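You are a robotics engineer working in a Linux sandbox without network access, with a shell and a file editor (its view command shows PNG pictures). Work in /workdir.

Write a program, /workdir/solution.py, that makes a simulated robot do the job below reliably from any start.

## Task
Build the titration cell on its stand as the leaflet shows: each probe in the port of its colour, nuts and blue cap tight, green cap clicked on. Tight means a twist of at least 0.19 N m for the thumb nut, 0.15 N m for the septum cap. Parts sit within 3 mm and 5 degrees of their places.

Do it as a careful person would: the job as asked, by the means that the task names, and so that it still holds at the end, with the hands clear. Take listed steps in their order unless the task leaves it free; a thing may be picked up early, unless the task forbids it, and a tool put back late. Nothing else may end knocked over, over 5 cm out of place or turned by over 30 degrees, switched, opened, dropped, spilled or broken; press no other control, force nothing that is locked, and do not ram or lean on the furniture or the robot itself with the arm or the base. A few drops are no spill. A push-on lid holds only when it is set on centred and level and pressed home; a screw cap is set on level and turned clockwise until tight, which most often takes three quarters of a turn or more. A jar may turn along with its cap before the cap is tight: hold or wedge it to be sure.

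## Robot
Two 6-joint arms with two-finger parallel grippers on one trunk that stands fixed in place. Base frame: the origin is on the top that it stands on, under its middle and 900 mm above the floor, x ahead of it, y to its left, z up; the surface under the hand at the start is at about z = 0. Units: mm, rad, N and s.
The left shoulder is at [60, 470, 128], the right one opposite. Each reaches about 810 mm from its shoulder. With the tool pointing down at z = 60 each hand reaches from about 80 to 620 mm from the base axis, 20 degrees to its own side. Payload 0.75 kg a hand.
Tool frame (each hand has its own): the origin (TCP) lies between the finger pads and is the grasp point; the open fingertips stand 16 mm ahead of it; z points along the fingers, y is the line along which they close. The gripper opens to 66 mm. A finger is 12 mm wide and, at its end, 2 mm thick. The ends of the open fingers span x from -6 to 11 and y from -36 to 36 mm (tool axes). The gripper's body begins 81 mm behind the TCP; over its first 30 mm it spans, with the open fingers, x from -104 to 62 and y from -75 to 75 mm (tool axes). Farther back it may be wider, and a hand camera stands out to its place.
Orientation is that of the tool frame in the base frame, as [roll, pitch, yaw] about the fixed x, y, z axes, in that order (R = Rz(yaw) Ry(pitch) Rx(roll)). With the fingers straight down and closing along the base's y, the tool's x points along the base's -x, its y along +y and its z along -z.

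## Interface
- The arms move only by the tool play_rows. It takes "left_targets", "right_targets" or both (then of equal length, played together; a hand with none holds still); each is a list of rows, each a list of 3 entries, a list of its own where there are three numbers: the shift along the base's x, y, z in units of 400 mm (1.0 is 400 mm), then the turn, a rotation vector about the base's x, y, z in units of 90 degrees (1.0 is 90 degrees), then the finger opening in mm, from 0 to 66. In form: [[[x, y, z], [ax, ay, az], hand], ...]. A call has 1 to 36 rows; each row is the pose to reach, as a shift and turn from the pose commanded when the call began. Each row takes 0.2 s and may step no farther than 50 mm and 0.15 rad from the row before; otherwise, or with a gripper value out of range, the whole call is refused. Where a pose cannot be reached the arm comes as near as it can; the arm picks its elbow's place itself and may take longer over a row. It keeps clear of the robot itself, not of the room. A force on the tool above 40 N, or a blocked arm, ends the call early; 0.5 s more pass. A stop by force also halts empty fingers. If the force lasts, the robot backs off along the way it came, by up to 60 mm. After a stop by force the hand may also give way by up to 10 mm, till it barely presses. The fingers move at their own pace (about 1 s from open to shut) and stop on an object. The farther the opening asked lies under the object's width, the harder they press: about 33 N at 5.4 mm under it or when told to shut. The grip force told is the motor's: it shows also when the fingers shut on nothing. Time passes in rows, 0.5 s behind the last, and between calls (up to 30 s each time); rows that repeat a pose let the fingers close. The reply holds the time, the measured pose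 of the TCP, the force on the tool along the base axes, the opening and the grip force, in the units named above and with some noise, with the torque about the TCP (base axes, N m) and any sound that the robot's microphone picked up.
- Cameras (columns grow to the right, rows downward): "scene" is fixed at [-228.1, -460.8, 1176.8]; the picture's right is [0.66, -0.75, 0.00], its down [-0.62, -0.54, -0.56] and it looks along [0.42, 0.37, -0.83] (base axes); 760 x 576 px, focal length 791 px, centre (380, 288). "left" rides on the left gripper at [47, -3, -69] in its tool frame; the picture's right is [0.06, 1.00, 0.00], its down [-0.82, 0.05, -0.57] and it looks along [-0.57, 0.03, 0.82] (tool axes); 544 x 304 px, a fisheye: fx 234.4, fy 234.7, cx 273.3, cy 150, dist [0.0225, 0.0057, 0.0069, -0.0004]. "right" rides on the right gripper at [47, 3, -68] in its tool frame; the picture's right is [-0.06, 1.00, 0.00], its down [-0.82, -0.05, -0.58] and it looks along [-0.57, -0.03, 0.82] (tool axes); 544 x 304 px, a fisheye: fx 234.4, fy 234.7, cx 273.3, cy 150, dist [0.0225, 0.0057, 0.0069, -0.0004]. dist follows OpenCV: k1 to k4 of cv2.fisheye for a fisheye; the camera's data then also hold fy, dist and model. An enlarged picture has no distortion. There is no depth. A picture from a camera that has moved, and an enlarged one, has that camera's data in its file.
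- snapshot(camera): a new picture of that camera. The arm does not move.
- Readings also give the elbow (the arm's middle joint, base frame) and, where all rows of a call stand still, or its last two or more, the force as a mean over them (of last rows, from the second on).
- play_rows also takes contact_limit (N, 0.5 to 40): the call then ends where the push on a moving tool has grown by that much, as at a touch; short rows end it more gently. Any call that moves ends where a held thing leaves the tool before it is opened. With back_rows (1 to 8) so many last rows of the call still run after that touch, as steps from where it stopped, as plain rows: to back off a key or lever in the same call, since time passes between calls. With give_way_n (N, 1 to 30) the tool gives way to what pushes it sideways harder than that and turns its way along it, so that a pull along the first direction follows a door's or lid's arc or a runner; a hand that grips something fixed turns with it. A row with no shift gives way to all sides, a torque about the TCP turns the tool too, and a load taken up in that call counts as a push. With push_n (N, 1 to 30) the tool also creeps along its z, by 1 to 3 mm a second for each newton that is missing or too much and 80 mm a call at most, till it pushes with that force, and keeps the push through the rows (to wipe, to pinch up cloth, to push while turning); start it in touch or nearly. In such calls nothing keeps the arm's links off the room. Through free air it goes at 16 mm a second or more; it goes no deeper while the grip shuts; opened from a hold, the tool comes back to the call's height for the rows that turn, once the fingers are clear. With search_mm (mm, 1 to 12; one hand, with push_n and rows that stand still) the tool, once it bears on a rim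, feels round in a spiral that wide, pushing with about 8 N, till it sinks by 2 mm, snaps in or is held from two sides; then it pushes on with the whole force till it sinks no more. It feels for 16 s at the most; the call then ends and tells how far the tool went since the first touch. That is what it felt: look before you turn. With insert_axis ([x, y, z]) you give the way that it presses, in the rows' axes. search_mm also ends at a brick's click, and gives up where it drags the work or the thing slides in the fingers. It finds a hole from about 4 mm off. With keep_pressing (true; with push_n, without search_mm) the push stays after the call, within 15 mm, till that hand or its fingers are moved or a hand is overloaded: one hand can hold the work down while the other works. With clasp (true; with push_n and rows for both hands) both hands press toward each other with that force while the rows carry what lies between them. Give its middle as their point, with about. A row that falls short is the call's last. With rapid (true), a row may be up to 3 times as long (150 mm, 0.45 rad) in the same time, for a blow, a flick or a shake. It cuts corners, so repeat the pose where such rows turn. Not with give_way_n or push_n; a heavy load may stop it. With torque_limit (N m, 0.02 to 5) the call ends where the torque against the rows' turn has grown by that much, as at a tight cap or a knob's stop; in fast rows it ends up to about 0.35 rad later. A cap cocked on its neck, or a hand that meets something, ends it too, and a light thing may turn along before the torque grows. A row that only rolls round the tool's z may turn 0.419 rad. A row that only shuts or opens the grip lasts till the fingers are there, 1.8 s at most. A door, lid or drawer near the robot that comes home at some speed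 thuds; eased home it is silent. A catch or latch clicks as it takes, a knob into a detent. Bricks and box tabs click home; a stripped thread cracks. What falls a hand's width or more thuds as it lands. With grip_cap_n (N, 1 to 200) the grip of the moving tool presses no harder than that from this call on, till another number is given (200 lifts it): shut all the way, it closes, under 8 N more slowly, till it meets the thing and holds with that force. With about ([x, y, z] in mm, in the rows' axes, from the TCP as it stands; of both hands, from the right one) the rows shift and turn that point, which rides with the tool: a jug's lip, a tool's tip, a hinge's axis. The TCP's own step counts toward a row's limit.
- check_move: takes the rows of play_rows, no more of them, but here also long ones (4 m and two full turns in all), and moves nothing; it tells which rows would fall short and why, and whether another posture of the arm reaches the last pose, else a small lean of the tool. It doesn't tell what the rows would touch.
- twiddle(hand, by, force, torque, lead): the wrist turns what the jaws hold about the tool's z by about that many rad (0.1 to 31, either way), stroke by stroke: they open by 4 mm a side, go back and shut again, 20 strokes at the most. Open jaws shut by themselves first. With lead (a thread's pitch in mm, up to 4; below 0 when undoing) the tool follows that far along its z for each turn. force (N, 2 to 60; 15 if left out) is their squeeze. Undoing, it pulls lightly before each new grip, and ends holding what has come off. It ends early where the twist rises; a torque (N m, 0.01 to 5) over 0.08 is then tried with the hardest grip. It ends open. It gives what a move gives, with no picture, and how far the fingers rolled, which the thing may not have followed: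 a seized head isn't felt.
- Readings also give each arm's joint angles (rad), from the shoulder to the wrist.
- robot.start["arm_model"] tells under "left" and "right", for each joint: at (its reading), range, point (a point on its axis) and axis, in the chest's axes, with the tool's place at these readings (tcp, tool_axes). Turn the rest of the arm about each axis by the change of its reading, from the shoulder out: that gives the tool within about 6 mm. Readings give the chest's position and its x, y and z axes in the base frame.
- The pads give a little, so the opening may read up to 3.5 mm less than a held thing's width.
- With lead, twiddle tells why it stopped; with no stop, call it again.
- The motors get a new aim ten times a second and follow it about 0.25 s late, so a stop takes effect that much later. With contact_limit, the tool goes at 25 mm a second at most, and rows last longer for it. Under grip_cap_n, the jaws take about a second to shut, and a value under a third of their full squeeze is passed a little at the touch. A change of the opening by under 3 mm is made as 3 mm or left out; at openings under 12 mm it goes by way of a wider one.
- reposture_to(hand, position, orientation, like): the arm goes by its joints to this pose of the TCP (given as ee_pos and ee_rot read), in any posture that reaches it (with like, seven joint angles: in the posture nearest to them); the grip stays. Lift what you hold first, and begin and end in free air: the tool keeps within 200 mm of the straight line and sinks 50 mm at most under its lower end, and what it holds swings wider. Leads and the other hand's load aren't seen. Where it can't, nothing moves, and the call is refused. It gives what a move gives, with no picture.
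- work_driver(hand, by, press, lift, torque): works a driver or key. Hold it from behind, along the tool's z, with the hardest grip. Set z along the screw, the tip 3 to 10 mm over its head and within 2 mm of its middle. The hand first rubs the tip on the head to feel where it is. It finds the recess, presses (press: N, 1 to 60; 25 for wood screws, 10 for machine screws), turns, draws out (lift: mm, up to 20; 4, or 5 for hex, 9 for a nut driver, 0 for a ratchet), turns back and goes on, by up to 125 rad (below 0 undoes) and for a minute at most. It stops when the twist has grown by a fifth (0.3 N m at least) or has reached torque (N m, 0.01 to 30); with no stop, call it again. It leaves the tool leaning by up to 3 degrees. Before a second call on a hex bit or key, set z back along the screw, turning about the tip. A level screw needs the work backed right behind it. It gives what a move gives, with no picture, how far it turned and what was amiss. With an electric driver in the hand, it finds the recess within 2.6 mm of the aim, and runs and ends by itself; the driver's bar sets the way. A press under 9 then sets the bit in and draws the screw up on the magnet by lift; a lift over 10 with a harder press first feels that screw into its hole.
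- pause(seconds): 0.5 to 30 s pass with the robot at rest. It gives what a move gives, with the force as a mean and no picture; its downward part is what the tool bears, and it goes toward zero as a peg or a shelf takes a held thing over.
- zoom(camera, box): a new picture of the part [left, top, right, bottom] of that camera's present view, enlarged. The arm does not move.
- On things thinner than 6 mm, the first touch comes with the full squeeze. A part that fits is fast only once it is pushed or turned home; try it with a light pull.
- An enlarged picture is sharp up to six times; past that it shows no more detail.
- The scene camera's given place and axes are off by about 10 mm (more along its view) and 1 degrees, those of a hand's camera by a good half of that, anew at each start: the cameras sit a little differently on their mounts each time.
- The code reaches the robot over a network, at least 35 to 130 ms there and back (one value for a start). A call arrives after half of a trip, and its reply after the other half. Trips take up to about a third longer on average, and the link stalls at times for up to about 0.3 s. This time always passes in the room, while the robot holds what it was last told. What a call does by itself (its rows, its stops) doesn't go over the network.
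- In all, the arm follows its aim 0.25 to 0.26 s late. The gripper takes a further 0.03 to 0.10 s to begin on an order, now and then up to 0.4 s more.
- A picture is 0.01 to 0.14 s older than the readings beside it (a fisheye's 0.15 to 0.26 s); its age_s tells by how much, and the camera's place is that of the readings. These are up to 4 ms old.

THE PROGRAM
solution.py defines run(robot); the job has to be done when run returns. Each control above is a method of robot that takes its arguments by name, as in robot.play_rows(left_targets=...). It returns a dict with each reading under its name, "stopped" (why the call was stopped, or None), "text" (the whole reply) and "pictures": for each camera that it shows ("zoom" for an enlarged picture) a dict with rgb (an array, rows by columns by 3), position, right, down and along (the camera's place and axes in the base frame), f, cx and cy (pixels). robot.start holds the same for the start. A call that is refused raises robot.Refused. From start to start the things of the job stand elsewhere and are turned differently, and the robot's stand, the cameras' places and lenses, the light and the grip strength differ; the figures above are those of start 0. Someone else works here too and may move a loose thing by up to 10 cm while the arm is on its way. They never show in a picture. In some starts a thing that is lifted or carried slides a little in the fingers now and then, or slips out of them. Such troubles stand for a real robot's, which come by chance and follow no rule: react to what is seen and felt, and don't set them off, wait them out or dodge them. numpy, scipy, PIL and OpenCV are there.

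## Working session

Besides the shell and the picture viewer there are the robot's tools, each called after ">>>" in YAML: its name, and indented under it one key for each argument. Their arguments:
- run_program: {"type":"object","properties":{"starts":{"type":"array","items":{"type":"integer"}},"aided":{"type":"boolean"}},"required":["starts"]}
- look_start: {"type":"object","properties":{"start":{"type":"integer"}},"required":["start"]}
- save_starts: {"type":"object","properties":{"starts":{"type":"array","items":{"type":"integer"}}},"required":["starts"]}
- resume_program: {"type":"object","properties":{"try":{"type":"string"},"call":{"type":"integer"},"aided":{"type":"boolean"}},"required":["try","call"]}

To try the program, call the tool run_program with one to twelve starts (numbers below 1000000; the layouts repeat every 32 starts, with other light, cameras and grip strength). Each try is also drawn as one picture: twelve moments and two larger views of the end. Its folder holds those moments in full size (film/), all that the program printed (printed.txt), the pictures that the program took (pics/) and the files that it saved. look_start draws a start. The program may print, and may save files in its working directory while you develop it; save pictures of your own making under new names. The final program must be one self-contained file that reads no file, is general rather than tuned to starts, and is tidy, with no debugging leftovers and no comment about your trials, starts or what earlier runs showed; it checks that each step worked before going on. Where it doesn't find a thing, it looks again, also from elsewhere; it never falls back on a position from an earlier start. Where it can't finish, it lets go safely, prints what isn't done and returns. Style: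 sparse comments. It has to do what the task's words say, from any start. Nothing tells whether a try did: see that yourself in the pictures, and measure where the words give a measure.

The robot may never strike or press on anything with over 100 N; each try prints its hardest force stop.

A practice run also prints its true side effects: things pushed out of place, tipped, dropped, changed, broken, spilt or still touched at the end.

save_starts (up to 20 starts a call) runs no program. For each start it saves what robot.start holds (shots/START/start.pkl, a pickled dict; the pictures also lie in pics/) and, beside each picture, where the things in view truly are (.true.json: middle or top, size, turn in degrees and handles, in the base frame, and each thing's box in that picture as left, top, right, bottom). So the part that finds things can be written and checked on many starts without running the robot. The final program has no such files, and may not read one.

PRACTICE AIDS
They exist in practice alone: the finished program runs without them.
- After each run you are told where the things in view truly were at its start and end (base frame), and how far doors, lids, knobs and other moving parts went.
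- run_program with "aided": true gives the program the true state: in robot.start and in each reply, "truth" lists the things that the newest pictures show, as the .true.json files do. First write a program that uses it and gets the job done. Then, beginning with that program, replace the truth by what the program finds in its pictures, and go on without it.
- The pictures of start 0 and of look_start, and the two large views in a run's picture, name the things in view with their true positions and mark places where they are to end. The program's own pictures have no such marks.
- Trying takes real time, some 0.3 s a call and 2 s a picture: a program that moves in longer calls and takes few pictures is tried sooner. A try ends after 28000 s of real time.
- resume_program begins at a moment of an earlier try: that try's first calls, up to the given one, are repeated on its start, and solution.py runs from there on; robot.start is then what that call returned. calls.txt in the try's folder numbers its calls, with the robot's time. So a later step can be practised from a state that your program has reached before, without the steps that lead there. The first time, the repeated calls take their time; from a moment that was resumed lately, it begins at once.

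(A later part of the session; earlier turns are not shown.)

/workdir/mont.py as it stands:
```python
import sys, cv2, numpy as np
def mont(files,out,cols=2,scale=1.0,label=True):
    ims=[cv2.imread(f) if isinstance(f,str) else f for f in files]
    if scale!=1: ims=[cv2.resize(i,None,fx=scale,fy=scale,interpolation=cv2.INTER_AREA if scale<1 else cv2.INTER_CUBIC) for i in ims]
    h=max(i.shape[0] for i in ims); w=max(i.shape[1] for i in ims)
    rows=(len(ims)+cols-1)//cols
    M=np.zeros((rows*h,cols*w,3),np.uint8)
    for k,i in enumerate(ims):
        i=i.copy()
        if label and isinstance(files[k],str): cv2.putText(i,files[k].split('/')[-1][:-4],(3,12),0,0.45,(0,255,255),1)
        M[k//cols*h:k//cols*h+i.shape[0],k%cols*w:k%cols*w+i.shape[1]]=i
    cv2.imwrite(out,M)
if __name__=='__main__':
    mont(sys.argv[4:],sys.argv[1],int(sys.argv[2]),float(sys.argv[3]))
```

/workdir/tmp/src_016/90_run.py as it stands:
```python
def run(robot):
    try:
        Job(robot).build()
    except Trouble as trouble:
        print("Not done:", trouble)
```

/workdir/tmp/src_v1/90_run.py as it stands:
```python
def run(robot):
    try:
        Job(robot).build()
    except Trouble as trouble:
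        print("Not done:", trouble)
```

```bash
cd /workdir && cat src/50_job.py src/90_run.py
```

```text
# ---------------------------------------------------------------- looking

Sight = namedtuple("Sight", "seen missed")
WIDE = [100, 0, 444, 150]
TILES = [[x, y, x + 380, y + 288] for x, y in ((90, 30), (330, 130), (60, 200), (290, 288))]
# Views of the table from a hand: radius, bearing, height, tilt and roll.
OUTLOOKS = [(280, 10, 315, 0, 40), (450, -5, 340, 30, 0), (320, -35, 315, 0, -70),
            (450, -40, 340, 30, 0), (450, -72, 340, 25, 0), (300, -70, 315, 0, 70)]
PARKED = 240, 60, 315


def outlook(side, radius, bearing, z, tilt=0, roll=0):
    return posture(side, radius, bearing * DEG * SIDES[side], z, tilt * DEG, roll * DEG * SIDES[side])


def box_of(thing, T=None, grow=0.0):
    corners = thing.shape.corners
    return carry(thing.T if T is None else T, list(product(*zip(corners.min(0) - grow, corners.max(0) + grow))))


def cells_around(place):
    return np.array([(place[0] + x, place[1] + y, 0) for x in (-45, 45) for y in (-45, 45)])


class Lookout:
    """Takes pictures and moves the arms through free air."""

    def __init__(self, robot):
        self.robot, self.world = robot, World()
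        self.arms = {side: Arm(robot, limb) for side, limb in self.world.limbs.items()}
        self.lenses, self.chance = robot.start["pictures"], np.random.default_rng(0)

    def look(self, source, box=None):
        """Takes a picture and tells which known things it shows, or fails to show, in their places."""
        world = self.world
        if box is None:
            world.take_in(source, self.robot.snapshot(camera=source)["pictures"][source])
        else:
            world.take_in(source, self.robot.zoom(camera=source, box=box)["pictures"]["zoom"])
        if source in self.arms and not self.arms[source].held:
            world.see_fingers()
        matches = world.track_all().items()
        return Sight({thing for thing, match in matches if match.seen},
                     {thing for thing, match in matches if match.missed})

    def look_at(self, source, *points):
        lens, scene = self.lenses[source], source == "scene"
        points = carry(inv((self.world.scene if scene else self.world.limbs[source].mount).T), np.vstack(points))
        angle = np.arccos(unit(points)[:, 2:])
        uv = unit(points[:, :2]) * (np.tan(angle) if scene else angle) * lens["f"] + (lens["cx"], lens["cy"])
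        bounds = np.array([(0, 0), (760, 576)] if scene else [(80, 0), (464, 220)])
        half = np.clip(np.ptp(uv, axis=0) / 2 + 8, 50, np.ptp(bounds, axis=0) / 2)
        middle = np.clip((uv.min(0) + uv.max(0)) / 2, bounds[0] + half, bounds[1] - half)
        return self.look(source, [int(v) for v in (*(middle - half), *(middle + half))])

    def travel(self, arm, goal, opening=None):
        """Goes to a posture, once the other arm is out of the way."""
        for other in self.arms.values():
            if other is not arm:
                self.park(other)
        self.go(arm, goal, opening or arm.opening)

    def go(self, arm, goal, opening):
        arm.withdraw()
        other = next(other.limb for other in self.arms.values() if other is not arm)
        room, load = Room(self.world, arm.side, {arm.held: None}, other.bodies() + [(finger_shapes(66), other.T)]), None
        if arm.held:
            load = with_margin(carry(arm.held.local, arm.held.shape.surface(8)))
        way = room.route(arm.limb.angles, goal, max(opening, arm.limb.width), load)
        arm.opening = opening
        arm.go(*way)

    def park(self, arm):
        goal = outlook(arm.side, *PARKED)
        if joint_travel(arm.limb.angles, goal) > 100:
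            self.go(arm, goal, arm.opening)

    def survey(self):
        """Finds all things and, from seeing them with each hand, the errors of the arms."""
        world = self.world
        for side, arm in self.arms.items():
            arm.shift(EZ * (315 - arm.limb.T[2, 3]), step=30)
            arm.go(outlook(side, 280, -20, 315), outlook(side, *PARKED))
        for box in [None] + TILES:
            self.look("scene", box)
            if box is None:
                world.find_leaflet()
            world.discover_all()
        for side, arm in self.arms.items():
            for view in OUTLOOKS:
                arm.go(outlook(side, *view))
                self.look(side, WIDE)
                world.discover_all()
            arm.go(outlook(side, *PARKED))
        self.look("scene")
        world.leaflet_score -= .1
        world.find_leaflet()
        world.discover_all()
        views = self.views(TABLE.mean(0))
        while not all(thing.known for thing in world.things) and next(views, None):
            world.discover_all()

    def check_table(self):
        """Notices things that someone has moved."""
        for thing in self.look("scene").missed:
            if thing.parent is GROUND and thing not in self.look_at("scene", box_of(thing, grow=110)).seen:
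                self.world.discover(thing, cells_around(thing.middle))

    def views(self, place):
        """Takes one picture after another, first of the surroundings of a place and then of all."""
        yield self.look_at("scene", place + circle(170, 0, n=8))
        for side in sorted(SIDES, key=lambda side: reach(side, place)):
            arm = self.arms[side]
            goals = [outlook(side, *view + self.chance.uniform(-1, 1, 5) * (20, 4, 15, 6, 50)) for view in OUTLOOKS]
            for goal in sorted(filter(arm.limb.allows, goals), key=lambda q: norm(chain(side, q)[-1, :3, 3] - place)):
                with suppress(Trouble):
                    self.travel(arm, goal)
                    yield self.look(side, WIDE)
            self.park(arm)
            for box in TILES:
                yield self.look("scene", box)

    def find(self, thing):
        """Searches for a thing that is not where it was."""
        self.world.declare(thing, False)
        for _ in self.views(thing.middle):
            if self.world.recover(thing) or thing.kind not in SLOTS and self.world.discover(thing):
                return
        raise Trouble(f"the {thing.kind} cannot be found")

    def sight(self, arm, thing):
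        """Looks at a thing with the hand's camera; it, or what it stands on, may have been moved meanwhile."""
        tips = carry(arm.limb.tool.T, [(0, y * (arm.limb.width / 2 + 14), z) for y in (-1, 1) for z in (TIP, -10)])
        for grow in (8, 25, 40):
            sight = self.look_at(arm.side, box_of(thing, grow=grow), tips)
            if thing in sight.seen or thing.kind == "glass" and thing.fitted:
                return
            suspect = thing if self.world.marker(thing.base) in sight.seen else thing.base
            suspect.unsettle()
        self.find(suspect)
        raise Trouble(f"the {thing.kind} was not where it had been")

    def locate_stand(self, arm):
        """Measures anew where the stand is, with the scene camera and a hand's."""
        stand = self.world["stand"]
        marker = self.world.marker(stand)
        for _ in range(3):
            sights = [self.look_at(source, box_of(stand, grow=30)) for source in ("scene", arm.side)]
            if any(marker in sight.seen for sight in sights):
                return
            stand.unsettle()
        self.find(stand)


# ---------------------------------------------------------------- handling parts

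class Hands(Lookout):
    def settle(self, arm, part, goal, within, any_yaw=False):
        """Steers part, a pose in the tool frame, till it is sideways within so many mm of the goal."""
        for _ in range(4):
            arm.steer(part, goal, any_yaw=any_yaw)
            miss = pose_miss(arm.limb.tool.T @ part, goal)
            if norm(miss[3:5]) < within and abs(miss[5]) < 1.6:
                return
        if norm(miss[3:]) > 8:
            raise Trouble("the hand does not get to its place")

    def approach(self, arm, thing, plan):
        """Brings the open fingers round a thing."""
        def above():
            room = room_for(self.world, arm.side, thing, thing.parent)
            return room.some_stance([thing.T @ grip], hold.opening, hold.lift).above

        hold, grip = plan.hold, plan.grip
        self.travel(arm, above(), hold.opening)
        self.sight(arm, thing)
        if joint_travel(arm.limb.angles, above()) > 45:
            raise Trouble(f"the {thing.kind} was not where it had been")
        arm.exit = EZ, (thing.T @ grip)[:3, 3] + EZ * hold.lift
        hover = min(thing.shape.height - hold.tips, 24) + 9
        arm.steer(inv(grip), pose(EZ * hover) @ thing.T, any_yaw=False, step=14)
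        self.sight(arm, thing)
        self.settle(arm, inv(grip), thing.T, 1.0)

    def pick(self, arm, thing, plan):
        self.approach(arm, thing, plan)
        if not arm.pinch(plan.hold):
            thing.unsettle()
            raise Trouble(f"the fingers missed the {thing.kind}")
        if thing.parent is GROUND:
            thing.origin = thing.T
        thing.attach(arm.limb.tool)
        if plan.hold.leans[1:]:
            thing.loosen(spread(4, 12 * (thing.shape.turn > 0), 2, 1))
        thing.loosen(spread(2.5, 2, 1, 1) if plan.hold.wall else spread(1, 3 * (thing.shape.turn > 0), .8, .5))
        arm.held, arm.held_width = thing, arm.limb.width

    def watch(self, arm, seat, source):
        """Measures where the held part sits in the fingers and where its seat is."""
        thing, base = arm.held, seat.parent.base
        thing.loosen(spread(.3, .2, .2, .2))
        for grow in (0, 12, 24):
            grow += 20 * (source == "scene")
            sight = self.look_at(source, box_of(thing, grow=grow + 6), box_of(thing, seat.T, grow + 22))
            astray = base and self.world.marker(base) in sight.missed
            if not astray and (source == "scene" or thing not in sight.missed):
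                return
            (base if astray else thing).unsettle()
        if astray:
            self.locate_stand(arm)

    def insert(self, arm, seat, hold):
        """Carries the held part to its seat and gets it past the mouth."""
        def goal(height):
            return pose(EZ * height) @ seat.parent.T @ local

        def lower(*heights, **more):
            arm.steer(thing.local, *map(goal, heights), any_yaw=any_yaw, **more)

        def entered():
            note("entered", seat.offset(thing)[2])
            return not seat.mouth or thing.snapped or seat.offset(thing)[2] < seat.inside

        thing = arm.held
        any_yaw, options = not (seat.keyed or seat.in_glass), seat.options(inv(thing.local))
        arm.withdraw()
        self.check_table()
        for _ in range(3):
            stance = room_for(self.world, arm.side, thing, seat.parent).some_stance(
                [seat.parent.T @ local @ inv(thing.local) for local in options], hold.width + hold.release, seat.column)
            local, before = options[stance.index], seat.T[:3, 3]
            self.travel(arm, stance.above)
            self.watch(arm, seat, arm.side)
            if norm(seat.T[:3, 3] - before) < 12 and norm((thing.T - seat.T)[:2, 3]) < 20:
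                break
        if seat.parent is not GROUND:
            thing.haunts[seat.parent] = local
        arm.exit = EZ, arm.limb.tool.T[:3, 3]
        if seat.column > seat.mouth + 50:
            lower(seat.column - 5, max(seat.mouth + 28, 85 * seat.in_glass), step=16)
            self.watch(arm, seat, arm.side)
        for _ in range(3):
            lower(seat.mouth + 9)
            self.watch(arm, seat, "scene")
            self.watch(arm, seat, arm.side)
            self.settle(arm, thing.local, goal(seat.mouth + 3.5), .6, any_yaw)
            with suppress(Stopped):
                lower(max(seat.mouth - 7, -1), step=4, touch=True)
            if entered():
                return
            arm.press(arm.limb.angles, seat.push)
            if entered():
                return
            arm.feel_for_hole(8)
            if entered():
                return
            arm.shift(EZ * 10)
            thing.loosen(spread(2, 1 - any_yaw, 1, 1))
            seat.parent.base.loosen(spread(0, .5, 1, 0))
        raise Trouble(f"the {thing.kind} does not go in")

    def place(self, arm, seat, hold):
        """Sets the held part into its seat, presses it home and lets go of it."""
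        thing = arm.held
        if not seat.guides(thing):
            self.insert(arm, seat, hold)
        if seat.offset(thing)[2] > seat.slack + 1:
            with suppress(Stopped):
                arm.shift(-EZ * seat.offset(thing)[2], step=5, touch=True, contact_limit=20)
        start = arm.limb.angles
        for newtons in (seat.push, 32) if thing.kind == "green cap" else (seat.push,):
            if newtons and not thing.snapped:
                arm.press(start, newtons)
        height = seat.offset(thing)[2]
        note("seated", height)
        arm.relax()
        arm.held = None
        thing.attach(seat.parent)
        arm.set_opening(hold.width + hold.release)
        if seat.parent is GROUND:
            thing.reset(GROUND, pose((*thing.T[:2, 3], seat.T[2, 3]), EZ * yaw_of(thing.T)),
                        spread(.5, 4 * (thing.shape.turn > 0), 2, .5))
        else:
            high = height / 2 * (height > seat.slack)
            thing.reset(seat.parent, pose((*seat.local[:2, 3], seat.local[2, 3] + high), EZ * yaw_of(thing.local)),
                        spread(.8, thing.shape.turn > 0, .7 + seat.in_glass, 1 + high))

    def inspect(self, arm, thing):
        """Looks how a part sits that has been let go. Glass hardly shows, nor does what lies in it."""
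        arm.withdraw()
        for _ in range(3):
            sights = [self.look_at(source, box_of(thing, grow=30)) for source in (arm.side, "scene")]
            note("ended", [(thing in s.seen, thing in s.missed) for s in sights], log(inv(self.seat.local) @ thing.local) * (57, 57, 57, 1, 1, 1))
            if any(thing in sight.seen for sight in sights) or thing.kind in ("glass", "cross"):
                return
            thing.loosen(spread(2, 0, 1.5, 4))
        if all(thing in sight.missed for sight in sights):
            self.find(thing)

    def put_away(self, arm, hold):
        """Sets the held part down in its slot of the rack, or on a free spot of the table."""
        thing, rack = arm.held, self.world["rack"]
        if thing.kind in SLOTS:
            slot = SLOTS[thing.kind]
            seats = [Seat(thing.kind, rack, pose(slot), RACK_TOP - slot[2], hold.lift)] * 2
        else:
            spots = sorted(free_spots(self.world, thing, []),
                           key=lambda spot: max(reach(arm.side, spot[0]), 450) - 2 * min(spot[1], 70))
            seats = [Seat(thing.kind, GROUND, T, column=hold.lift, push=0)
                     for T in [thing.origin] + [pose(place) for place, _ in spots[:300:10]]]
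        for seat in seats:
            if arm.held:
                with suppress(Trouble):
                    self.place(arm, seat, hold)

    def transfer(self, thing, seat, plan):
        """Takes a thing to a seat; if that fails, it is put away again."""
        arm = self.arms[plan.side]
        try:
            self.pick(arm, thing, plan)
            self.place(arm, seat, plan.hold)
        except (Trouble, self.robot.Refused) as trouble:
            note("trouble", trouble)
            if arm.held:
                self.put_away(arm, plan.hold)
            raise
        if thing.fitted and not seat.thread:
            self.inspect(arm, thing)

    def turn(self, thing, thread, turns, easy=0.0):
        """Screws a nut or cap down by so many turns or till it is tight. Returns whether it is."""
        if not thing.fitted:
            raise Trouble(f"the {thing.kind} has come off")
        plan = plan_turn(self.world, thing)
        arm = self.arms[plan.side]
        if arm.exit is None or norm(pose_miss(arm.limb.tool.T, thing.T @ plan.grip)[3:]) > 2.5 \
                or angle_between(arm.limb.tool.T[:3, 2], -thing.T[:3, 2]) > 2 * DEG:
            self.approach(arm, thing, plan)
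        try:
            went, tight = arm.screw(plan.hold, thread, turns * 2 * np.pi, easy * 2 * np.pi)
        except Trouble:
            arm.set_opening(plan.hold.opening)
            arm.withdraw()
            raise
        note("turned", went / 2 / np.pi, tight)
        thing.local = thing.local @ pose(-EZ * thread.pitch * went / (2 * np.pi))
        thing.loosen(spread(0, 0, 0, .8))
        thing.base.loosen(spread(0, 3, 2, 0))
        arm.withdraw()
        self.locate_stand(arm)
        return tight

    def pull(self, drag):
        """Draws the stand over the table by one of its rods."""
        def foot():
            return pose(carry(stand.T, drag.rod))

        stand = self.world["stand"]
        shift, plan = plan_pull(self.world, drag.rod, drag.shift) or (None, None)
        if not plan:
            raise Trouble("there is no room to pull the stand")
        arm, before = self.arms[plan.side], foot()
        stance = Room(self.world, arm.side).some_stance([foot() @ plan.grip], ROD.opening, ROD.lift, slant=True)
        self.travel(arm, stance.above, ROD.opening)
        self.locate_stand(arm)
        if norm(foot() - before) > 12:
            raise Trouble("the stand was not where it had been")
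        arm.exit = -arm.limb.tool.T[:3, 2], arm.limb.tool.T[:3, 3]
        arm.steer(np.eye(4), backed(foot() @ plan.grip, 25, True), any_yaw=False)
        self.look_at(arm.side, box_of(stand))
        self.settle(arm, np.eye(4), foot() @ plan.grip, 1.5)
        if not arm.pinch(ROD):
            raise Trouble("the fingers missed the rod")
        start = arm.limb.tool.T[:3, 3]
        with suppress(Stopped):
            arm.steer(np.eye(4), pulled(arm.side, foot(), shift) @ plan.grip, any_yaw=False, step=6, touch=True)
        shift = (arm.limb.tool.T[:3, 3] - start) * (1, 1, 0)
        stand.reset(GROUND, trail(stand.T, drag.rod, shift, 200), spread(.15, 12, 14, .2))
        arm.relax()
        arm.set_opening(ROD.opening)
        arm.exit = -arm.limb.tool.T[:3, 2], backed(arm.limb.tool.T, ROD.lift, True)[:3, 3]
        arm.withdraw()
        self.locate_stand(arm)


# ---------------------------------------------------------------- the job

class Job(Hands):
    def __init__(self, robot):
        super().__init__(robot)
        self.seats = seats(self.world)
        self.todo = list(self.seats)

    def persist(self, step, tries):
        """Repeats a step till it tells that it is done."""
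        reason = "a step has failed again and again"
        for _ in range(tries):
            try:
                if step():
                    return
            except (Trouble, self.robot.Refused) as trouble:
                note("trouble", trouble)
                reason = trouble
                if any(arm.held for arm in self.arms.values()):
                    break
        raise Trouble(reason)

    def need(self, *things):
        for thing in things:
            if not thing.known:
                self.find(thing)

    def arrange(self, upright):
        """Brings the stand to where the arms can work on it."""
        def step():
            self.need(stand, world["rack"])
            drag = plan_drag(world, [world[kind] for kind in SLOTS], upright)
            if not drag:
                return True
            note("DRAG", drag.rod, drag.shift, [t.kind for t in drag.blocking], stand.T[:3, 3], yaw_of(stand.T) / DEG)
            for thing in drag.blocking:
                move = plan_relay(world, thing, drag.swept[0][:3, 3], avoid=[(stand.shape, T) for T in drag.swept])
                if not move:
                    raise Trouble(f"the {thing.kind} cannot be cleared out of the stand's way")
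                self.transfer(thing, *move)
            self.pull(drag)

        world, stand = self.world, self.world["stand"]
        self.persist(step, 10)

    def fit(self, seat):
        """Brings a part to its seat and takes it again, twice at most, if it does not sit right.
        A nut or cap is screwed down, short of tight."""
        def step():
            self.need(seat.parent.base, thing.base, thing)
            if not thing.fitted:
                stop, plan = plan_move(self.world, thing, seat, plans)
                plans.append(plan)
                self.transfer(thing, stop, plan)
            elif not seat.has(thing):
                hold = plans[-1].hold
                retakes.append(plans[-1]._replace(hold=replace(hold, spare=hold.release + 1)))
                self.transfer(thing, seat, retakes[-1])
            if seat.thread and seat.has(thing):
                self.turn(thing, seat.thread, seat.thread.turns - .6, seat.thread.turns - 1.2)
            nearly = thing.fitted and seat.offset(thing)[2] < seat.slack + 2 and thing.kind != "green cap"
            return seat.has(thing) or nearly and len(retakes) > 1

        thing = min((t for t in self.world.things if t.kind == seat.kind and not t.fitted),
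                    key=lambda t: (not t.known, norm(t.middle - seat.T[:3, 3])))
        plans, retakes = [], []
        self.persist(step, 10)
        return thing

    def fasten(self, last, thread):
        """Tightens all of a kind in turn, once the last is on, so that the head stays level."""
        others = [thing for thing in self.world.things if thing.kind == last.kind and thing is not last]
        if all(thing.fitted for thing in others):
            for thing in [last] + others + [last] * bool(others):
                self.persist(lambda: self.turn(thing, thread, 2.5), 5)

    def build(self):
        self.survey()
        self.arrange(upright=True)
        self.work()

    def work(self):
        while self.todo:
            waiting = [seat for seat in self.todo if seat.kind in SLOTS]
            seat = self.todo[0]
            if seat in waiting:
                if len(waiting) == len(SLOTS):
                    self.arrange(upright=False)
                seat = plan_order(self.world, waiting)[0]
            thing = self.fit(seat)
            if seat.thread:
                self.fasten(thing, seat.thread)
            self.todo.remove(seat)

    def finish(self):
        """Takes the hands away, has a last look at the cell, and returns the seats that are not filled well."""
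        for arm in self.arms.values():
            with suppress(Trouble, self.robot.Refused):
                if arm.held:
                    arm.set_opening(arm.limb.width + 8)
                self.park(arm)
        if self.world["stand"].known:
            self.look_at("scene", box_of(self.world["stand"], grow=70))
        return [seat for seat in self.seats if seat in self.todo
                or not any(seat.has(thing) for thing in self.world.things if thing.kind == seat.kind)]
def run(robot):
    job = Job(robot)
    try:
        job.build()
    except (Trouble, robot.Refused) as trouble:
        print("Stopped:", trouble)
    left = job.finish()
    print("Not done: " + ", ".join(seat.kind for seat in left) if left else "The cell is built.")
```

```bash
cd /workdir && cat dev/y1.py; echo ------; cat dev/log.py; echo ------; cat dev/build.py; echo -----; cat dev/sm.sh dev/lg.sh; ls dev runs
```

```text
np.set_printoptions(suppress=True, precision=1, linewidth=200)
def run(robot):
    limb=Limb(Belief(),SIDE); arm=Arm(robot,limb); arm.opening=0
    T0=limb.T; d=unit(np.array(DIR)); p0=T0[:3,3]; foot=pose(p0*(1,1,0)); grip=inv(foot)@T0
    print('tilt',angle_between(T0[:3,2],-EZ)/DEG)
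    def st():
        r=robot.snapshot(camera='scene'); u=[u for u in r['truth'] if 'stand' in u['name']][0]; return u['centre'],u['yaw'],u['tilt'],u['foot_top_z']
    print(st()); q=limb.q.copy(); q0=q.copy(); last=0
    for s,f in STEPS:
        aims=[]
        for x in np.linspace(last,s,int((s-last)/PACE)+2)[1:]:
            qq=follow(SIDE,q,pulled(SIDE,foot,d*x)@grip) if x else q; way=np.sign(follow(SIDE,q0,pulled(SIDE,foot,d*30)@grip)-q0); q=qq
            fr=chain(SIDE,q); J=joint_twists(fr,fr[-1,:3,3])[3:]
            aims.append(arm.lead(q,way)+J.T@(d*f+EZ*UP)/1000/arm.STIFFNESS)
        last=s
        try: arm.play(aims+aims[-1:]*2)
        except Trouble as t: print(t); break
        r=arm.reply; m=limb.T[:3,3]-p0
        print(s,f,'moved %.1f z %.1f'%(m@d,m[2]),'pitch %.1f'%(angle_between(limb.T[:3,2],-EZ)/DEG),'F %.1f %.1f'%(np.array(r[SIDE+'_ft_force'])@d,r[SIDE+'_ft_force'][2]),'w',r[SIDE+'_width'],st())
------
# ---- development logging
import os, pickle, time, re, traceback
np.set_printoptions(suppress=True, precision=2, linewidth=200)
NAMES={'cell stirrer stand':'stand','centring ring':'centring ring','glass titration cell':'glass','stirring cross':'cross','seal ring':'seal ring','cell head':'head','rubber septum':'septum','drying tube':'drying tube','platinum electrode':'electrode','dosing tip':'dosing tip','drain tube':'drain tube','thumb nut':'nut','septum cap':'blue cap','vent cap':'green cap','probe holder':'rack'}
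class D: n=0; truth=[]; f=None; job=None; stop_after=None; resume=None; pic=0; rgb=None; ms=[]; t0=time.time(); calls=[]; focus=None; brief=[]
def note(*a):
    if D.f is None: D.f=open('log.txt','w')
    print('%3d'%D.n,*[('%.2f'%x if isinstance(x,float) else x) for x in a],file=D.f,flush=True)
def tru(th):
    c=[u for u in D.truth if NAMES[u['name']]==th.kind]
    if not c: return ''
    u=min(c,key=lambda u:norm(np.array(u['centre'])-th.middle))
    return 'true %s tilt%d z%s est-true %s'%(np.array(u['centre']),u['tilt'],u['foot_top_z'],(th.middle-u['centre']).round(1))
class Proxy:
    def __init__(s,r): s.r=r; s.start=r.start; s.Refused=r.Refused; D.truth=r.start.get('truth',[])
    def __getattr__(s,name):
        def f(**k):
            D.n+=1; rep=getattr(s.r,name)(**k)
            if rep.get('truth'):
                new=rep['truth']; names={u['name'] for u in new}; D.truth=new+[u for u in D.truth if u['name'] not in names]
            if name in('zoom','snapshot'):
                D.rgb=next(iter(rep['pictures'].values()))['rgb']; D.box=k.get('box')
            else:
                side=k.get('hand') or ('left' if 'left_targets' in k else 'right'); rows=k.get(side+'_targets',[])
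                extra=[l for l in rep['text'].split('\n') if not re.match(r'(t|left_.*|right_.*|chest.*|stopped):|\w+ joints allow',l)]
                note('   .',name[:4],side[0],len(rows),'t%.0f'%rep['t'],'p',np.array(rep[side+'_ee_pos']),'F',np.array(rep[side+'_ft_force']),'Mz',rep[side+'_moment'][2],'q%.2f'%rep[side+'_joint angles'][6],'w',rep[side+'_width'],rep[side+'_grasp_force'],rep['stopped'] or '',' | '.join(extra)[:400])
            D.calls.append((name,k,{a:b for a,b in rep.items() if a!='pictures'}))
            return rep
        return f
def wrap_(cls,name,before=None,after=None):
    old=getattr(cls,name)
    def new(self,*a,**k):
        if before: before(self,*a,**k)
        r=old(self,*a,**k)
        if after: after(self,r,*a,**k)
        return r
    setattr(cls,name,new)
def _tracked(W,ms):
    img=np.ascontiguousarray(D.rgb[...,::-1])
    for m in list(ms.values())+D.ms:
        if m.count<12 or not hasattr(m,'fits') or len(m.fits)!=len(m.points): continue
        for u,f in zip(m.picture.project(m.T,m.points,m.normals)[0],m.fits):
            if (abs(u)<5000).all(): cv2.circle(img,tuple(int(x) for x in np.round(u*16)),10,(0,255,0) if f>.5 else (255,0,255),-1,cv2.LINE_AA,4)
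    os.makedirs('ov',exist_ok=True); cv2.putText(img,str(D.n),(3,14),0,.5,(0,0,255),2); cv2.imwrite('ov/%03d.jpg'%D.n,img)
    note('   #',W.source[0],'f%d'%W.picture.f,*['fing%d/%d'%(m.score*100,m.surprise) for m in D.ms],*['%s%d/%d%s'%(t.kind[:4],m.score*100,m.surprise,'' if m.seen else '!(%d)'%(m.shown*100)) for t,m in ms.items() if m.count>=12]); D.ms=[]
    th=D.focus
    if th is not None and th.known:
        s=tru(th)
        if isinstance(th.parent,Frame) and not isinstance(th.parent,Thing) and D.grip is not None: s+=' inhand %s'%(log(D.grip@th.local)*[57,57,57,1,1,1]).round(1)
        note('     ',th.kind,s, '| stand',tru(W['stand'])[-18:])
wrap_(World,'track_all',after=_tracked)
wrap_(World,'see_fingers',after=lambda W,m:D.ms.append(m))
wrap_(World,'discover',after=lambda W,r,th,*a,**k: r and note('found',th.kind,th.middle,tru(th)))
def _pick(J,arm,th,plan): D.focus,D.grip=th,plan.grip; note('PICK',th.kind,arm.side,'slope %d%s'%(plan.slope,'*'*(plan.hold.care<1)),th.middle.round())
wrap_(Hands,'approach',before=_pick)
wrap_(Hands,'place',before=lambda J,arm,seat,hold:note('PLACE',arm.held.kind,seat.T[:3,3]))
wrap_(Hands,'turn',before=lambda J,th,thread,*a:note('TURN',th.kind,*a))
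wrap_(Lookout,'find',before=lambda J,th:note('FIND',th.kind))
def _fit(J,seat):
    J.seat=seat
    note('STEP',seat.kind,'real %.0f cpu %.0f'%(time.time()-D.t0,time.process_time()))
    _save(J)
    if D.stop_after is not None and len(J.todo)<=D.stop_after: raise Trouble('dev stop')
def _save(J):
    pickle.dump(D.calls,open('calls.pkl','wb'))
    keep=J.robot,J.lenses,J.world.picture; J.robot=J.world.picture=None; J.lenses={k:{a:v[a] for a in('f','cx','cy')} for k,v in J.lenses.items()}
    for a in J.arms.values(): a.robot=None
    for t in J.world.things: t.shape=None
    import sys,io
    class P(pickle.Pickler):
        def persistent_id(s,o):
            if o is GROUND: return 'GROUND'
            if isinstance(o,type) and globals().get(o.__name__) is o: return o.__name__
    with open('ck_%03d.pkl'%D.n,'wb') as f: P(f).dump(J)
    for t in J.world.things: t.shape=SHAPES[t.kind]
    J.robot,J.lenses,J.world.picture=keep
    for a in J.arms.values(): a.robot=J.robot
wrap_(Job,'fit',before=_fit)
_oldfit=Job.fit
def _skipfit(J,seat):
    try: return _oldfit(J,seat)
    except Trouble as t:
        note('SKIPPED',seat.kind,t)
        if not getattr(D,'skip',0) or any(a.held for a in J.arms.values()) or 'dev stop' in str(t) or seat.thread: raise
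Job.fit=_skipfit
def load_job(path,robot):
    class U(pickle.Unpickler):
        def persistent_load(s,i): return globals()[i]
    J=U(open(path,'rb')).load(); J.robot=robot; J.world.source=None
    for a in J.arms.values(): a.robot=robot
    for t in J.world.things: t.shape=SHAPES[t.kind]
    J.seats=seats(J.world); J.todo=[next(n for n in J.seats if n.kind==s.kind and norm(n.local[:2,3]-s.local[:2,3])<1) for s in J.todo]
    return J
_run=run
def run(robot):
    robot=Proxy(robot)
    try:
        if D.resume:
            D.n=int(D.resume.split('_')[-1][:-4]); J=load_job(D.resume,robot)
            try: J.work()
            except Trouble as t: print('Stopped:',t)
            print('left',[s.kind for s in J.finish()])
        else: _run(robot)
    except Exception: note(traceback.format_exc()); print(traceback.format_exc()[-600:])
    print('calls',D.n,'cpu %.0f real %.0f'%(time.process_time(),time.time()-D.t0),*D.brief)
    pickle.dump(D.calls,open('calls.pkl','wb'))
------
"""usage: build.py [extra dev files or python statements...]   (none: the clean program)"""
import sys,glob
parts=[open(f).read().strip('\n') for f in sorted(glob.glob('/workdir/src/[0-9]*.py'))]+[open('/workdir/dev/'+f).read() if f.endswith('.py') else f for f in sys.argv[1:]]
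open('/workdir/solution.py','w').write('\n\n\n'.join(parts)+'\n')
-----
#!/bin/bash
# usage: sm.sh RUN...   short summary
for r in "$@"; do echo "== $r: $(tr '\n' ' ' < /workdir/runs/$r/printed.txt | cut -c1-300)"; grep -E 'DRAG|trouble|SKIP|FIND|entered|seated|ended|turned|heard|PICK|Error' /workdir/runs/$r/log.txt | python3 -c "
import sys,re
out=[];last=''
for l in sys.stdin:
    l=re.sub(r'\s+',' ',l).strip(); n,l=l.split(' ',1)
    if l==last: continue
    last=l
    if l.startswith('PICK'): m=re.match(r'PICK (.*) (l|r)\w+ slope (\S+)',l); out.append('\n %s %s %s%s'%(n,m[1],m[2],m[3]))
    elif l.startswith('entered'): out.append('e%.0f'%float(l.split()[1]))
    elif l.startswith('seated'): out.append('s%.1f'%float(l.split()[1]))
    elif l.startswith('ended'):
        f=re.findall(r'\((\w)\w+, (\w)\w+\)',l); v=[float(x) for x in l[l.rindex('[')+1:-1].split()]
        out.append('<%s t%.1f a%.1f z%.1f>'%(''.join('+' if a=='T' else '-' if b=='T' else '.' for a,b in f),(v[0]**2+v[1]**2)**.5,(v[3]**2+v[4]**2)**.5,v[5]))
    elif 'heard' in l: out.append('HEARD:'+l.split('heard: ')[1][:12])
    elif l.startswith('turned'): out.append('T'+l[7:13])
    else: out.append('[%s %s]'%(n,l[:90]))
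print(' '.join(out).replace(' \n',';').replace('\n',';'))
"; done
#!/bin/bash
# usage: lg.sh RUN FROM TO [width]
awk -v a=$2 -v b=$3 '$1+0>=a && $1+0<=b && $1 ~ /^[0-9]+$/' /workdir/runs/$1/log.txt | sed -e 's/left joints allow.*//; s/right joints allow.*//; s/  */ /g; s/\[ /[/g; s/ \]/]/g' | cut -c1-${4:-210}
dev:
a5.py
a6.py
base0.py
build.py
c1.pkl
c1.py
c2.py
c3.pkl
c3.py
cl.py
coll.pkl
coll.py
d1.py
d2.py
d3.py
d4.py
d4pose.py
dims.py
e1.py
e2.py
e3.py
e4.py
e5.py
e6.py
e7.py
e8.py
f1.py
g1.py
g2.py
guard.pkl
k1.py
lay.py
lay2.py
lg.sh
lib.py
log.py
m0.py
m1.py
m2.py
m3.py
p1.py
p2.py
p3.py
p4.py
rp.py
scenecams.pkl
slides.py
sm.sh
stack.py
sub.py
t1.py
t10.py
t2.py
t3.py
t4.py
t5.py
t6.py
t7.py
t8.py
t9.py
torq.py
v1.py
v2.py
vis0.py
worlds.pkl
worlds.py
x1.pkl
x1.py
x2.py
x3.py
x4.py
y1.py

runs:
002_start0
003_start2
004_start2
005_start1
005_start10
005_start6
005_start7
006_start14
006_start18
006_start5
006_start6
007_start10
007_start9
008_start0
008_start1
008_start10
008_start12
008_start15
008_start16
008_start17
008_start2
008_start3
008_start4
008_start7
008_start8
009_start1
009_start18
009_start8
009_start9
010_start1
010_start8
010_start9
011_start1
011_start12
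011_start8
012_start1
012_start12
012_start3
012_start8
013_start8
014_start8
015_start8
016_start10
016_start12
016_start16
016_start8
017_start10
018_start14
018_start16
018_start17
018_start19
018_start2
018_start8
019_start17
020_start17
021_start17
```

```bash
cd /workdir && cat dev/x4.py; echo -----; cat dev/x3.py; echo ----; cat dev/rp.py; echo; cat dev/sub.py; cat dev/p1.py
```

```text
from lib import *
import rp
S=pickle.load(open('x1.pkl','rb'))
def blockers(r):
    back=inv(r['cam']); return [(finger_shapes(round(r['widths'][s])),back@T,.5) for s,T in r['tool'].items()]+[(HAND,back@T,8) for s,T in r['tool'].items() if s!=r['src']]
TT=(np.eye(4),rot(EZ*np.pi/2))
def top(w,l,z,h=.5,b=.2): return Shape([block((-l,l),(-w,w),(z,z+h),WHITE,b,T) for T in TT],turn=np.pi/2,trim=lambda p:abs(p[:,:2]).max(1)>w+.8)
true=Shape([block((-19,19),(-5,5),(0,12),WHITE,2.8,T) for T in TT],turn=np.pi/2)
for r in S:
    if r['held'] or r['fitted']: continue
    pic=Picture(rp.picture(r['file']),r['balance']); cov=np.diag(spread(.2,4,1.5,.3)**2)
    ref=Match(pic,true,r['cross'],cov,blockers(r))
    if ref.count<12 or ref.shown<.4: continue
    s='%s %d %s %4d true %d'%(r['run'][4:],r['n'],r['src'][0],r['cross'][2,3],ref.score*100)
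    for sh in(SHAPES['cross'],top(3.6,17.6,10.5),top(4.2,18.2,10)):
        m=Match(pic,sh,r['cross'],cov,blockers(r)); s+='  %d %s'%(m.score*100,(inv(ref.T)@m.T)[:2,3].round(1))
    print(s)
-----
from lib import *
import rp
S=pickle.load(open('x1.pkl','rb'))
def blockers(r):
    back=inv(r['cam']); return [(finger_shapes(round(r['widths'][s])),back@T,.5) for s,T in r['tool'].items()]+([(SHAPES['cross'],r['cross'],1)] if r['held'] or r['fitted'] else [])
def floor(rad,z): return Shape([drum(rad,0,z,.1)],[rim(rad,z+.5,GREY)])
def top(w,l,z): return Shape([block((-l,l),(-w,w),(z,z+.5),WHITE,.2,T) for T in (np.eye(4),rot(EZ*np.pi/2))],turn=np.pi/2)
def cross2(b,L=19,Wd=5,H=12,z0=0,col=WHITE):
    return Shape([block((-L,L),(-Wd,Wd),(z0,H),col,b,T) for T in (np.eye(4),rot(EZ*np.pi/2))],turn=np.pi/2)
ims=[]
for r in S:
    if r['src']=='scene' or not 160<norm(r["glass"][:3,3])<260: continue
    rgb=rp.picture(r['file'])['rgb']; pic=Picture(rp.picture(r['file']),r['balance']); row=[]; T={u['name'][:4]:np.array(u['centre']) for u in r['truth']}
    for rad in(26.9,27.2,27.5):
        m=Match(pic,floor(rad,3.5),r['glass'],np.diag(spread(.3,0,1.5,.3)**2),blockers(r))
        if m.count<12: break
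        row.append('%.1f %2d/%d'%(rad,m.score*100,m.shown*100))
        if rad==27.2: g=m
    if not row: continue
    ms=[g]; cam=r['cam']; s='glass-stand %s true %s'%(((cam@g.T)-cam@r['stand'])[:2,3].round(1),(T['glas']-T['cell'])[:2] if 0 else [np.array(u['centre'][:2])-np.array(v['centre'][:2]) for u in r['truth'] for v in r['truth'] if u['name'].startswith('glass') and v['name'].endswith('stand')][:1])
    if r['fitted']:
        s+=' | cross-glass true %s'%((T['stir']-T['glas'])[:2])
        for sh in(SHAPES['cross'],top(3.6,17.6,10.5),top(4.2,18.2,10),cross2(2.8)):
            G=g.T@pose(EZ*4)@pose((inv(g.T)@r['cross'])[:3,3]*(1,1,0),EZ*yaw_of(inv(g.T)@r['cross']))
            c=Match(pic,sh,G,np.diag(spread(.1,4,2,.1)**2),blockers(r)[:2]); s+=' %s%d'%((cam@c.T-cam@g.T)[:2,3].round(1),c.score*100)
            if len(ms)==1 and sh is not SHAPES['cross']: ms.append(c)
    print(r['run'][4:],r['n'],'%4d'%r['glass'][2,3],'H' if r['held'] else 'F' if r['fitted'] else 'T',*row,s)
    ims.append(overlay(rgb,ms,crop=g,size=300))
mont(ims[:30],'/workdir/tmp/m.png',6)
----
"""Offline replay of a run folder with its own solution.py, from a checkpoint."""
import pickle,json,glob,os,sys,cv2,numpy as np,tempfile,types
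sys.path.insert(0,'/workdir')
from mont import mont
class End(BaseException): pass
def files(run):
    folder='/workdir/runs/'+run; calls=pickle.load(open(folder+'/calls.pkl','rb'))
    fs=sorted([f for f in glob.glob(folder+'/pics/*.png') if int(os.path.basename(f).split('_')[0])>0],key=lambda f:int(os.path.basename(f).split('_')[0]))
    idx=[n for n,c in enumerate(calls,1) if c[0] in('zoom','snapshot')]
    assert len(fs)==len(idx),(len(fs),len(idx))
    return calls,dict(zip(idx,fs))
def picture(f):
    d=json.load(open(f[:-4]+'.json')); d['rgb']=cv2.imread(f)[...,::-1].copy(); return d
def replay(run,ck,hook,upto=10**9,patch=None):
    """hook(ns,job,n) is called before each call n+1, that is after call n has been digested."""
    folder='/workdir/runs/'+run; calls,pics=files(run); os.chdir(tempfile.mkdtemp())
    mod=types.ModuleType('solution'); sys.modules['solution']=mod; ns=mod.__dict__
    exec(compile(open(folder+'/solution.py').read(),'solution','exec'),ns); ns['_save']=lambda J:None
    if patch: patch(ns)
    D=ns['D']; D.n=ck; box={}
    class R:
        start={'truth':[]}; Refused=type('Refused',(Exception,),{})
        def __getattr__(s,name):
            def f(**k):
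                n=D.n; hook(ns,box['J'],n-1)
                if n>min(upto,len(calls)): raise End
                c=calls[n-1]; assert c[0]==name,(n,name,c[0]); rep=dict(c[2])
                if n in pics: rep['pictures']={'zoom' if name=='zoom' else k['camera']:picture(pics[n])}
                return rep
            return f
    box['J']=ns['load_job']('%s/ck_%03d.pkl'%(folder,ck),ns['Proxy'](R()))
    try: box['J'].work()
    except End: pass
    return ns,box['J']

def sub(f,a,b):
    f='/workdir/'+f; s=open(f).read(); assert s.count(a)==1,(f,a[:60],s.count(a)); open(f,'w').write(s.replace(a,b))
from lib import *
WS=pickle.load(open('worlds.pkl','rb'))
def make(s):
    W=World(); W.leaflet=WS[s]['leaflet']
    for kind,T in WS[s]['things']:
        t=next(t for t in W.things if t.kind==kind and not t.known); t.reset(GROUND,T,0.); t.known=True
    for k in SLOTS: W[k].attach(W['rack'])
    for h,l in W.limbs.items(): l.read(outlook(h,*PARKED))
    return W
def dry(W,routes=False,ims=[],hitch=200):
    txt=[]; done=set()
    def name(plan): return '%s%d%s'%(plan.side[0],plan.slope,'*' if plan.hold.care<1 else '')
    def do(th,seat,plan):
        side,grip,hold=plan.side,plan.grip,plan.hold; R=Room(W,side); R2=Room(W,side,{th:None})
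        st=R2.some_stance([th.T@grip],hold.opening,hold.lift); hi=st.above
        opts=seat.options(grip); to=room_for(W,side,th,seat.parent).some_stance([seat.parent.T@t@grip for t in opts],hold.width+hold.release,seat.column)
        if abs(hi[3])>1: txt[-1]+='~%.1f'%hi[3]
        if routes:
            try:
                a=R.route(outlook(side,*PARKED),hi,hold.opening)
                b=R2.route(hi,to.above,hold.width,with_margin(carry(inv(grip),th.shape.surface(8))))
            except Trouble: txt[-1]+='/NOWAY'
        th.reset(seat.parent,opts[to.index],0.)
    S=seats(W); stand=W['stand']
    def arrange(upright):
        for k in range(6):
            try: d=plan_drag(W,[W[k] for k in SLOTS],upright)
            except Trouble: txt.append('NODRAG!!!'); ims.append(top_view(W,.3)); return
            if not d: return
            avoid=[(stand.shape,T) for T in d.swept]
            if not k: ims.append(top_view(W,.3,avoid[:2]))
            for th in d.blocking:
                r=plan_relay(W,th,d.swept[0][:3,3],avoid=avoid)
                if r: txt.append('[%s:%s'%(th.kind[:4],name(r[1]))); do(th,*r)
                else: txt.append('[%s!!!'%th.kind)
            p=plan_pull(W,d.rod,d.shift)
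            if not p: txt.append('PULL!!!'); return
            txt.append('DRAG%s%s'%(p[0][:2].astype(int),name(p[1])))
            stand.reset(GROUND,trail(stand.T,d.rod,p[0],hitch),0.)
    arrange(True)
    while S:
        seat=S[0]
        if seat.kind in SLOTS:
            waiting=[s for s in S if s.kind in SLOTS]
            if len(waiting)==4: arrange(False); order=plan_order(W,waiting)
            seat=order.pop(0)
        S.remove(seat); kind=seat.kind
        c=[t for t in W.things if t.kind==kind and t.known and t not in done]
        if not c: continue
        th=min(c,key=lambda t:norm(t.middle-seat.T[:3,3])); done.add(th)
        for k in range(4):
            try: to,plan=plan_move(W,th,seat)
            except Trouble: txt.append(kind[:4].upper()+'!!!'); th.reset(seat.parent,seat.local,0.); break
            txt.append('%s:%s'%(kind[:4],name(plan)) if to is seat else '('+name(plan)); do(th,to,plan)
            if to is seat: break
        if seat.thread:
            try: txt[-1]+='@'+plan_turn(W,th).side[0]
            except Trouble: txt[-1]+='@!!!'
    return ' '.join(txt)
if __name__=='__main__':
    ims=[]
    for s in (list(map(int,sys.argv[1:])) or range(20)):
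        t0=time.time(); W=make(s); print(s,[round(norm((W['stand'].T[:3,3]-shoulder(h))[:2])) for h in SIDES],dry(W,True,ims),'%.1fs'%(time.time()-t0),flush=True)
    if ims: mont(ims,'../tmp/a%s.png'%sys.argv[1],4)
```

```bash
cd /workdir && dev/lg.sh 018_start17 80 108 200 | grep -v '#' | head -50; echo; dev/lg.sh 018_start19 40 52 200 | grep -v '#'; cat dev/lib.py | head -40
```

```text
 80 . play r 2 t160 p [541.9 -354.7 18.7] F [-2.1 -0.3 -1.3] Mz -0.06 q-0.04 w 23.40 21.30 
 81 . play r 1 t162 p [541.8 -354.4 18.8] F [-0.3 -0.4 -1.] Mz 0.00 q-0.06 w 34.40 0.10 
 82 . play r 7 t164 p [541.5 -355.2 86.2] F [0.6 -0.5 -4.] Mz -0.03 q-0.05 w 34.40 0.10 
 83 . play r 16 t167 p [568.3 -58.1 116.3] F [-8.7 -5.5 -1.6] Mz -0.10 q-0.65 w 31.30 0.10 
 84 nut true [546. -354. 9.] tilt0 z[0.0, 17.0] est-true [2.6 1.7 -0.5] | stand true [0.1 3.2 0.1]
 85 nut true [546. -354. 9.] tilt0 z[0.0, 17.0] est-true [2.5 1.7 -0.5] | stand true [0.1 3.3 0.1]
 86 . play r 8 t170 p [581.3 -39. 89.2] F [-8.9 -5.9 -0.3] Mz 0.07 q-0.63 w 31.30 0.10 
 87 nut true [546. -354. 9.] tilt0 z[0.0, 17.0] est-true [2.5 1.8 -0.5] | stand true [0.2 3.4 0.1]
 88 . play r 5 t172 p [588.3 -24.2 71.9] F [-7.5 -4.2 0.2] Mz 0.00 q-0.59 w 31.30 0.00 
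 89 . play r 1 t173 p [588.5 -24.3 72.] F [-9.4 -7.2 1.7] Mz -0.03 q-0.59 w 5.80 21.10 
 90 . play r 36 t177 p [500.2 -112.9 70.] F [2.8 2.3 1.4] Mz 0.10 q-0.89 w 0.00 15.00 stopped in row 15 (right hand): the held thing left the tool; the commanded pose is now the measured one stopped i
 91 . play r 2 t178 p [500.2 -112.9 69.9] F [2.1 1.5 1.1] Mz 0.08 q-0.89 w 0.00 15.00 
 92 . play r 1 t179 p [500.5 -113.2 69.3] F [-1.1 -1.2 -0.4] Mz -0.02 q-0.88 w 31.90 0.10 
 93 . play r 9 t182 p [479.6 -144.3 111.] F [6.7 3.4 -1.5] Mz -0.08 q-0.87 w 31.90 0.20 
 94 nut true [546. -354. 9.] tilt0 z[0.0, 17.0] est-true [2.5 1.7 -0.4] | stand true [0. 2.2 0.1]
 95 nut true [546. -354. 9.] tilt0 z[0.0, 17.0] est-true [2.4 1.8 -0.4] | stand true [0. 2.7 0.2]
 95 DRAG [-57.16 -33. 0.] [-150. -135. 0.] [] [575.83 -44.07 0.73] 5.87
 96 . play r 12 t189 p [504.1 -106. 126.9] F [-5.9 -5.8 -1.] Mz -0.04 q-0.15 w 31.90 0.10 
 97 nut true [546. -354. 9.] tilt0 z[0.0, 17.0] est-true [2.4 1.8 -0.4] | stand true [0. 2.5 0.2]
 98 nut true [546. -354. 9.] tilt0 z[0.0, 17.0] est-true [2.3 1.8 -0.4] | stand true [0. 2.6 0.3]
 99 . play r 6 t191 p [514.2 -95.2 96.8] F [-6.2 -4.5 -0.1] Mz -0.02 q-0.15 w 31.90 0.10 
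100 nut true [546. -354. 9.] tilt0 z[0.0, 17.0] est-true [2.3 1.8 -0.4] | stand true [0. 2.4 0.3]
101 . play r 5 t193 p [521. -87.4 72.6] F [-6.7 -5.3 -0.2] Mz 0.02 q-0.15 w 31.90 0.00 
102 . play r 1 t194 p [521.5 -87.5 72.9] F [-8.1 -7.8 0.7] Mz 0.00 q-0.14 w 5.80 20.70 
103 . play r 36 t196 p [483.6 -120.5 72.5] F [-1.4 0. -0.1] Mz -0.01 q-0.15 w 0.00 16.60 stopped in row 6 (right hand): the held thing left the tool; the commanded pose is now the measured one stopped
104 . play r 2 t197 p [483.6 -120.5 72.5] F [-0.6 0. 0.4] Mz 0.00 q-0.15 w 0.00 16.10 
105 . play r 1 t198 p [483.9 -120.8 72.5] F [-0.4 -1.2 0.7] Mz -0.01 q-0.15 w 31.90 0.10 
106 . play r 7 t200 p [468.8 -139.3 123.8] F [6.5 5.3 -1.4] Mz 0.02 q-0.15 w 31.90 0.10 
107 nut true [546. -354. 9.] tilt0 z[0.0, 17.0] est-true [2.3 1.7 -0.4] | stand e [-0.6 1.6 0.3]
108 nut true [546. -354. 9.] tilt0 z[0.0, 17.0] est-true [2.3 1.8 -0.4] | stand e [-0.6 1.7 0.4]
108 DRAG [-57.16 -33. 0.] [-135. -120. 0.] [] [561.15 -56.13 0.88] 6.38

 40 . play r 16 t114 p [252.5 -71.3 128.8] F [0.9 0.8 2.8] Mz 0.00 q0.20 w 32.00 0.00 
 43 . play r 6 t116 p [260.1 -58.4 98.1] F [-3. -4.9 0.9] Mz 0.01 q0.19 w 32.00 0.10 
 45 . play r 5 t118 p [266.3 -49.4 75.5] F [-2.8 -4.6 1.3] Mz 0.00 q0.20 w 32.00 0.10 
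 46 . play r 1 t119 p [266.4 -48.3 75.7] F [-3.5 -5.3 0.2] Mz 0.02 q0.20 w 5.80 32.60 
 47 . play r 8 t121 p [266.8 -48.2 75.7] F [-10.1 1.9 -0.5] Mz 0.02 q0.19 w 5.80 33.20 
 48 . play r 2 t122 p [266.6 -48.4 75.8] F [1.9 2.3 -1.4] Mz -0.05 q0.19 w 5.80 33.30 
 49 . play r 1 t124 p [266.5 -48.4 75.9] F [0.2 1. -0.8] Mz 0.01 q0.19 w 31.70 0.10 
 50 . play r 7 t126 p [251.8 -70.1 128.3] F [0.6 1.2 -3.9] Mz -0.02 q0.18 w 31.70 0.00 
 52 DRAG [0. 66. 0.] [30. -15. 0.] [] [198.91 -25.78 0.63] -107.19
import glob,pickle,sys,json,time,os
sys.path.insert(0,'/workdir')
from mont import mont
for _f in sorted(glob.glob('/workdir/src/[0-8]*.py')): exec(compile(open(_f).read(),_f,'exec'))
np.set_printoptions(suppress=True, precision=2, linewidth=170)
NAMES={'cell stirrer stand':'stand','centring ring':'centring ring','glass titration cell':'glass','stirring cross':'cross','seal ring':'seal ring','cell head':'head','rubber septum':'septum','drying tube':'drying tube','platinum electrode':'electrode','dosing tip':'dosing tip','drain tube':'drain tube','thumb nut':'nut','septum cap':'blue cap','vent cap':'green cap','probe holder':'rack'}
def true_pose(t):
    T=pose([*t['centre'][:2],t['centre'][2]-t['size'][2]/2 if t['tilt'] else t['foot_top_z'][0]],EZ*t['yaw']*DEG)
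    if t['name']=='cell head': T=T@pose([0,-11.5,0])
    return T
def dec(rec):
    d=dict(rec); d['rgb']=cv2.imdecode(rec['png'],1)[...,::-1].copy(); return d
def overlay(rgb,ms,k=1,crop=None,size=360):
    img=np.ascontiguousarray(rgb[...,::-1]); o=np.zeros(2)
    if crop is not None:
        uv=crop.picture.project(crop.T,crop.points,crop.normals)[0]; c=(uv.min(0)+uv.max(0))/2; h=np.ptp(uv,axis=0).max()*.62+4
        k=size/2/h; o=c-h
        img=cv2.warpAffine(img,np.array([[k,0,-k*o[0]],[0,k,-k*o[1]]]),(size,size),flags=cv2.INTER_CUBIC)
    elif k!=1: img=cv2.warpAffine(img,np.array([[k,0,0],[0,k,0.]]),(int(img.shape[1]*k),int(img.shape[0]*k)),flags=cv2.INTER_CUBIC)
    for m in ms:
        if m.count<12 or not hasattr(m,'fits') or len(m.fits)!=len(m.points): continue
        uv=m.picture.project(m.T,m.points,m.normals)[0]
        for u,f in zip((uv-o)*k,m.fits):
            if (abs(u)<5000).all(): cv2.circle(img,tuple(int(x) for x in np.round(u*16)),12,(0,255,0) if f>.5 else (255,0,255),-1,cv2.LINE_AA,4)
    return img
def myq(h,q): return np.array(q)[[0,1,3,4,5,6]]*SIGNS[h]
def rec_q(r):
    T=np.eye(4); T[:3,:3]=r['R']; T[:3,3]=r['p']; return follow(r['hand'],myq(r['hand'],r['q']),T)
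def wire(img,W,shape,T,col=(0,255,255),k=1):
    back=inv(W.camera.T)@T
    for s in shape.solids:
        P=carry(back,s.corners)
        if P[:,2].min()<5: continue
        h=cv2.convexHull((W.picture.pixel(P)*k*16).clip(-1e6,1e6).astype(np.int32)); cv2.polylines(img,[h],True,col,1,cv2.LINE_AA,4)
    return img
def draw_world(W,rgb,ms=(),k=1):
    img=overlay(rgb,ms,k)
    for sh,T in W.fixtures(): wire(img,W,sh,T,k=k)
    for l in W.limbs.values():
        if l.side==W.source: continue
```

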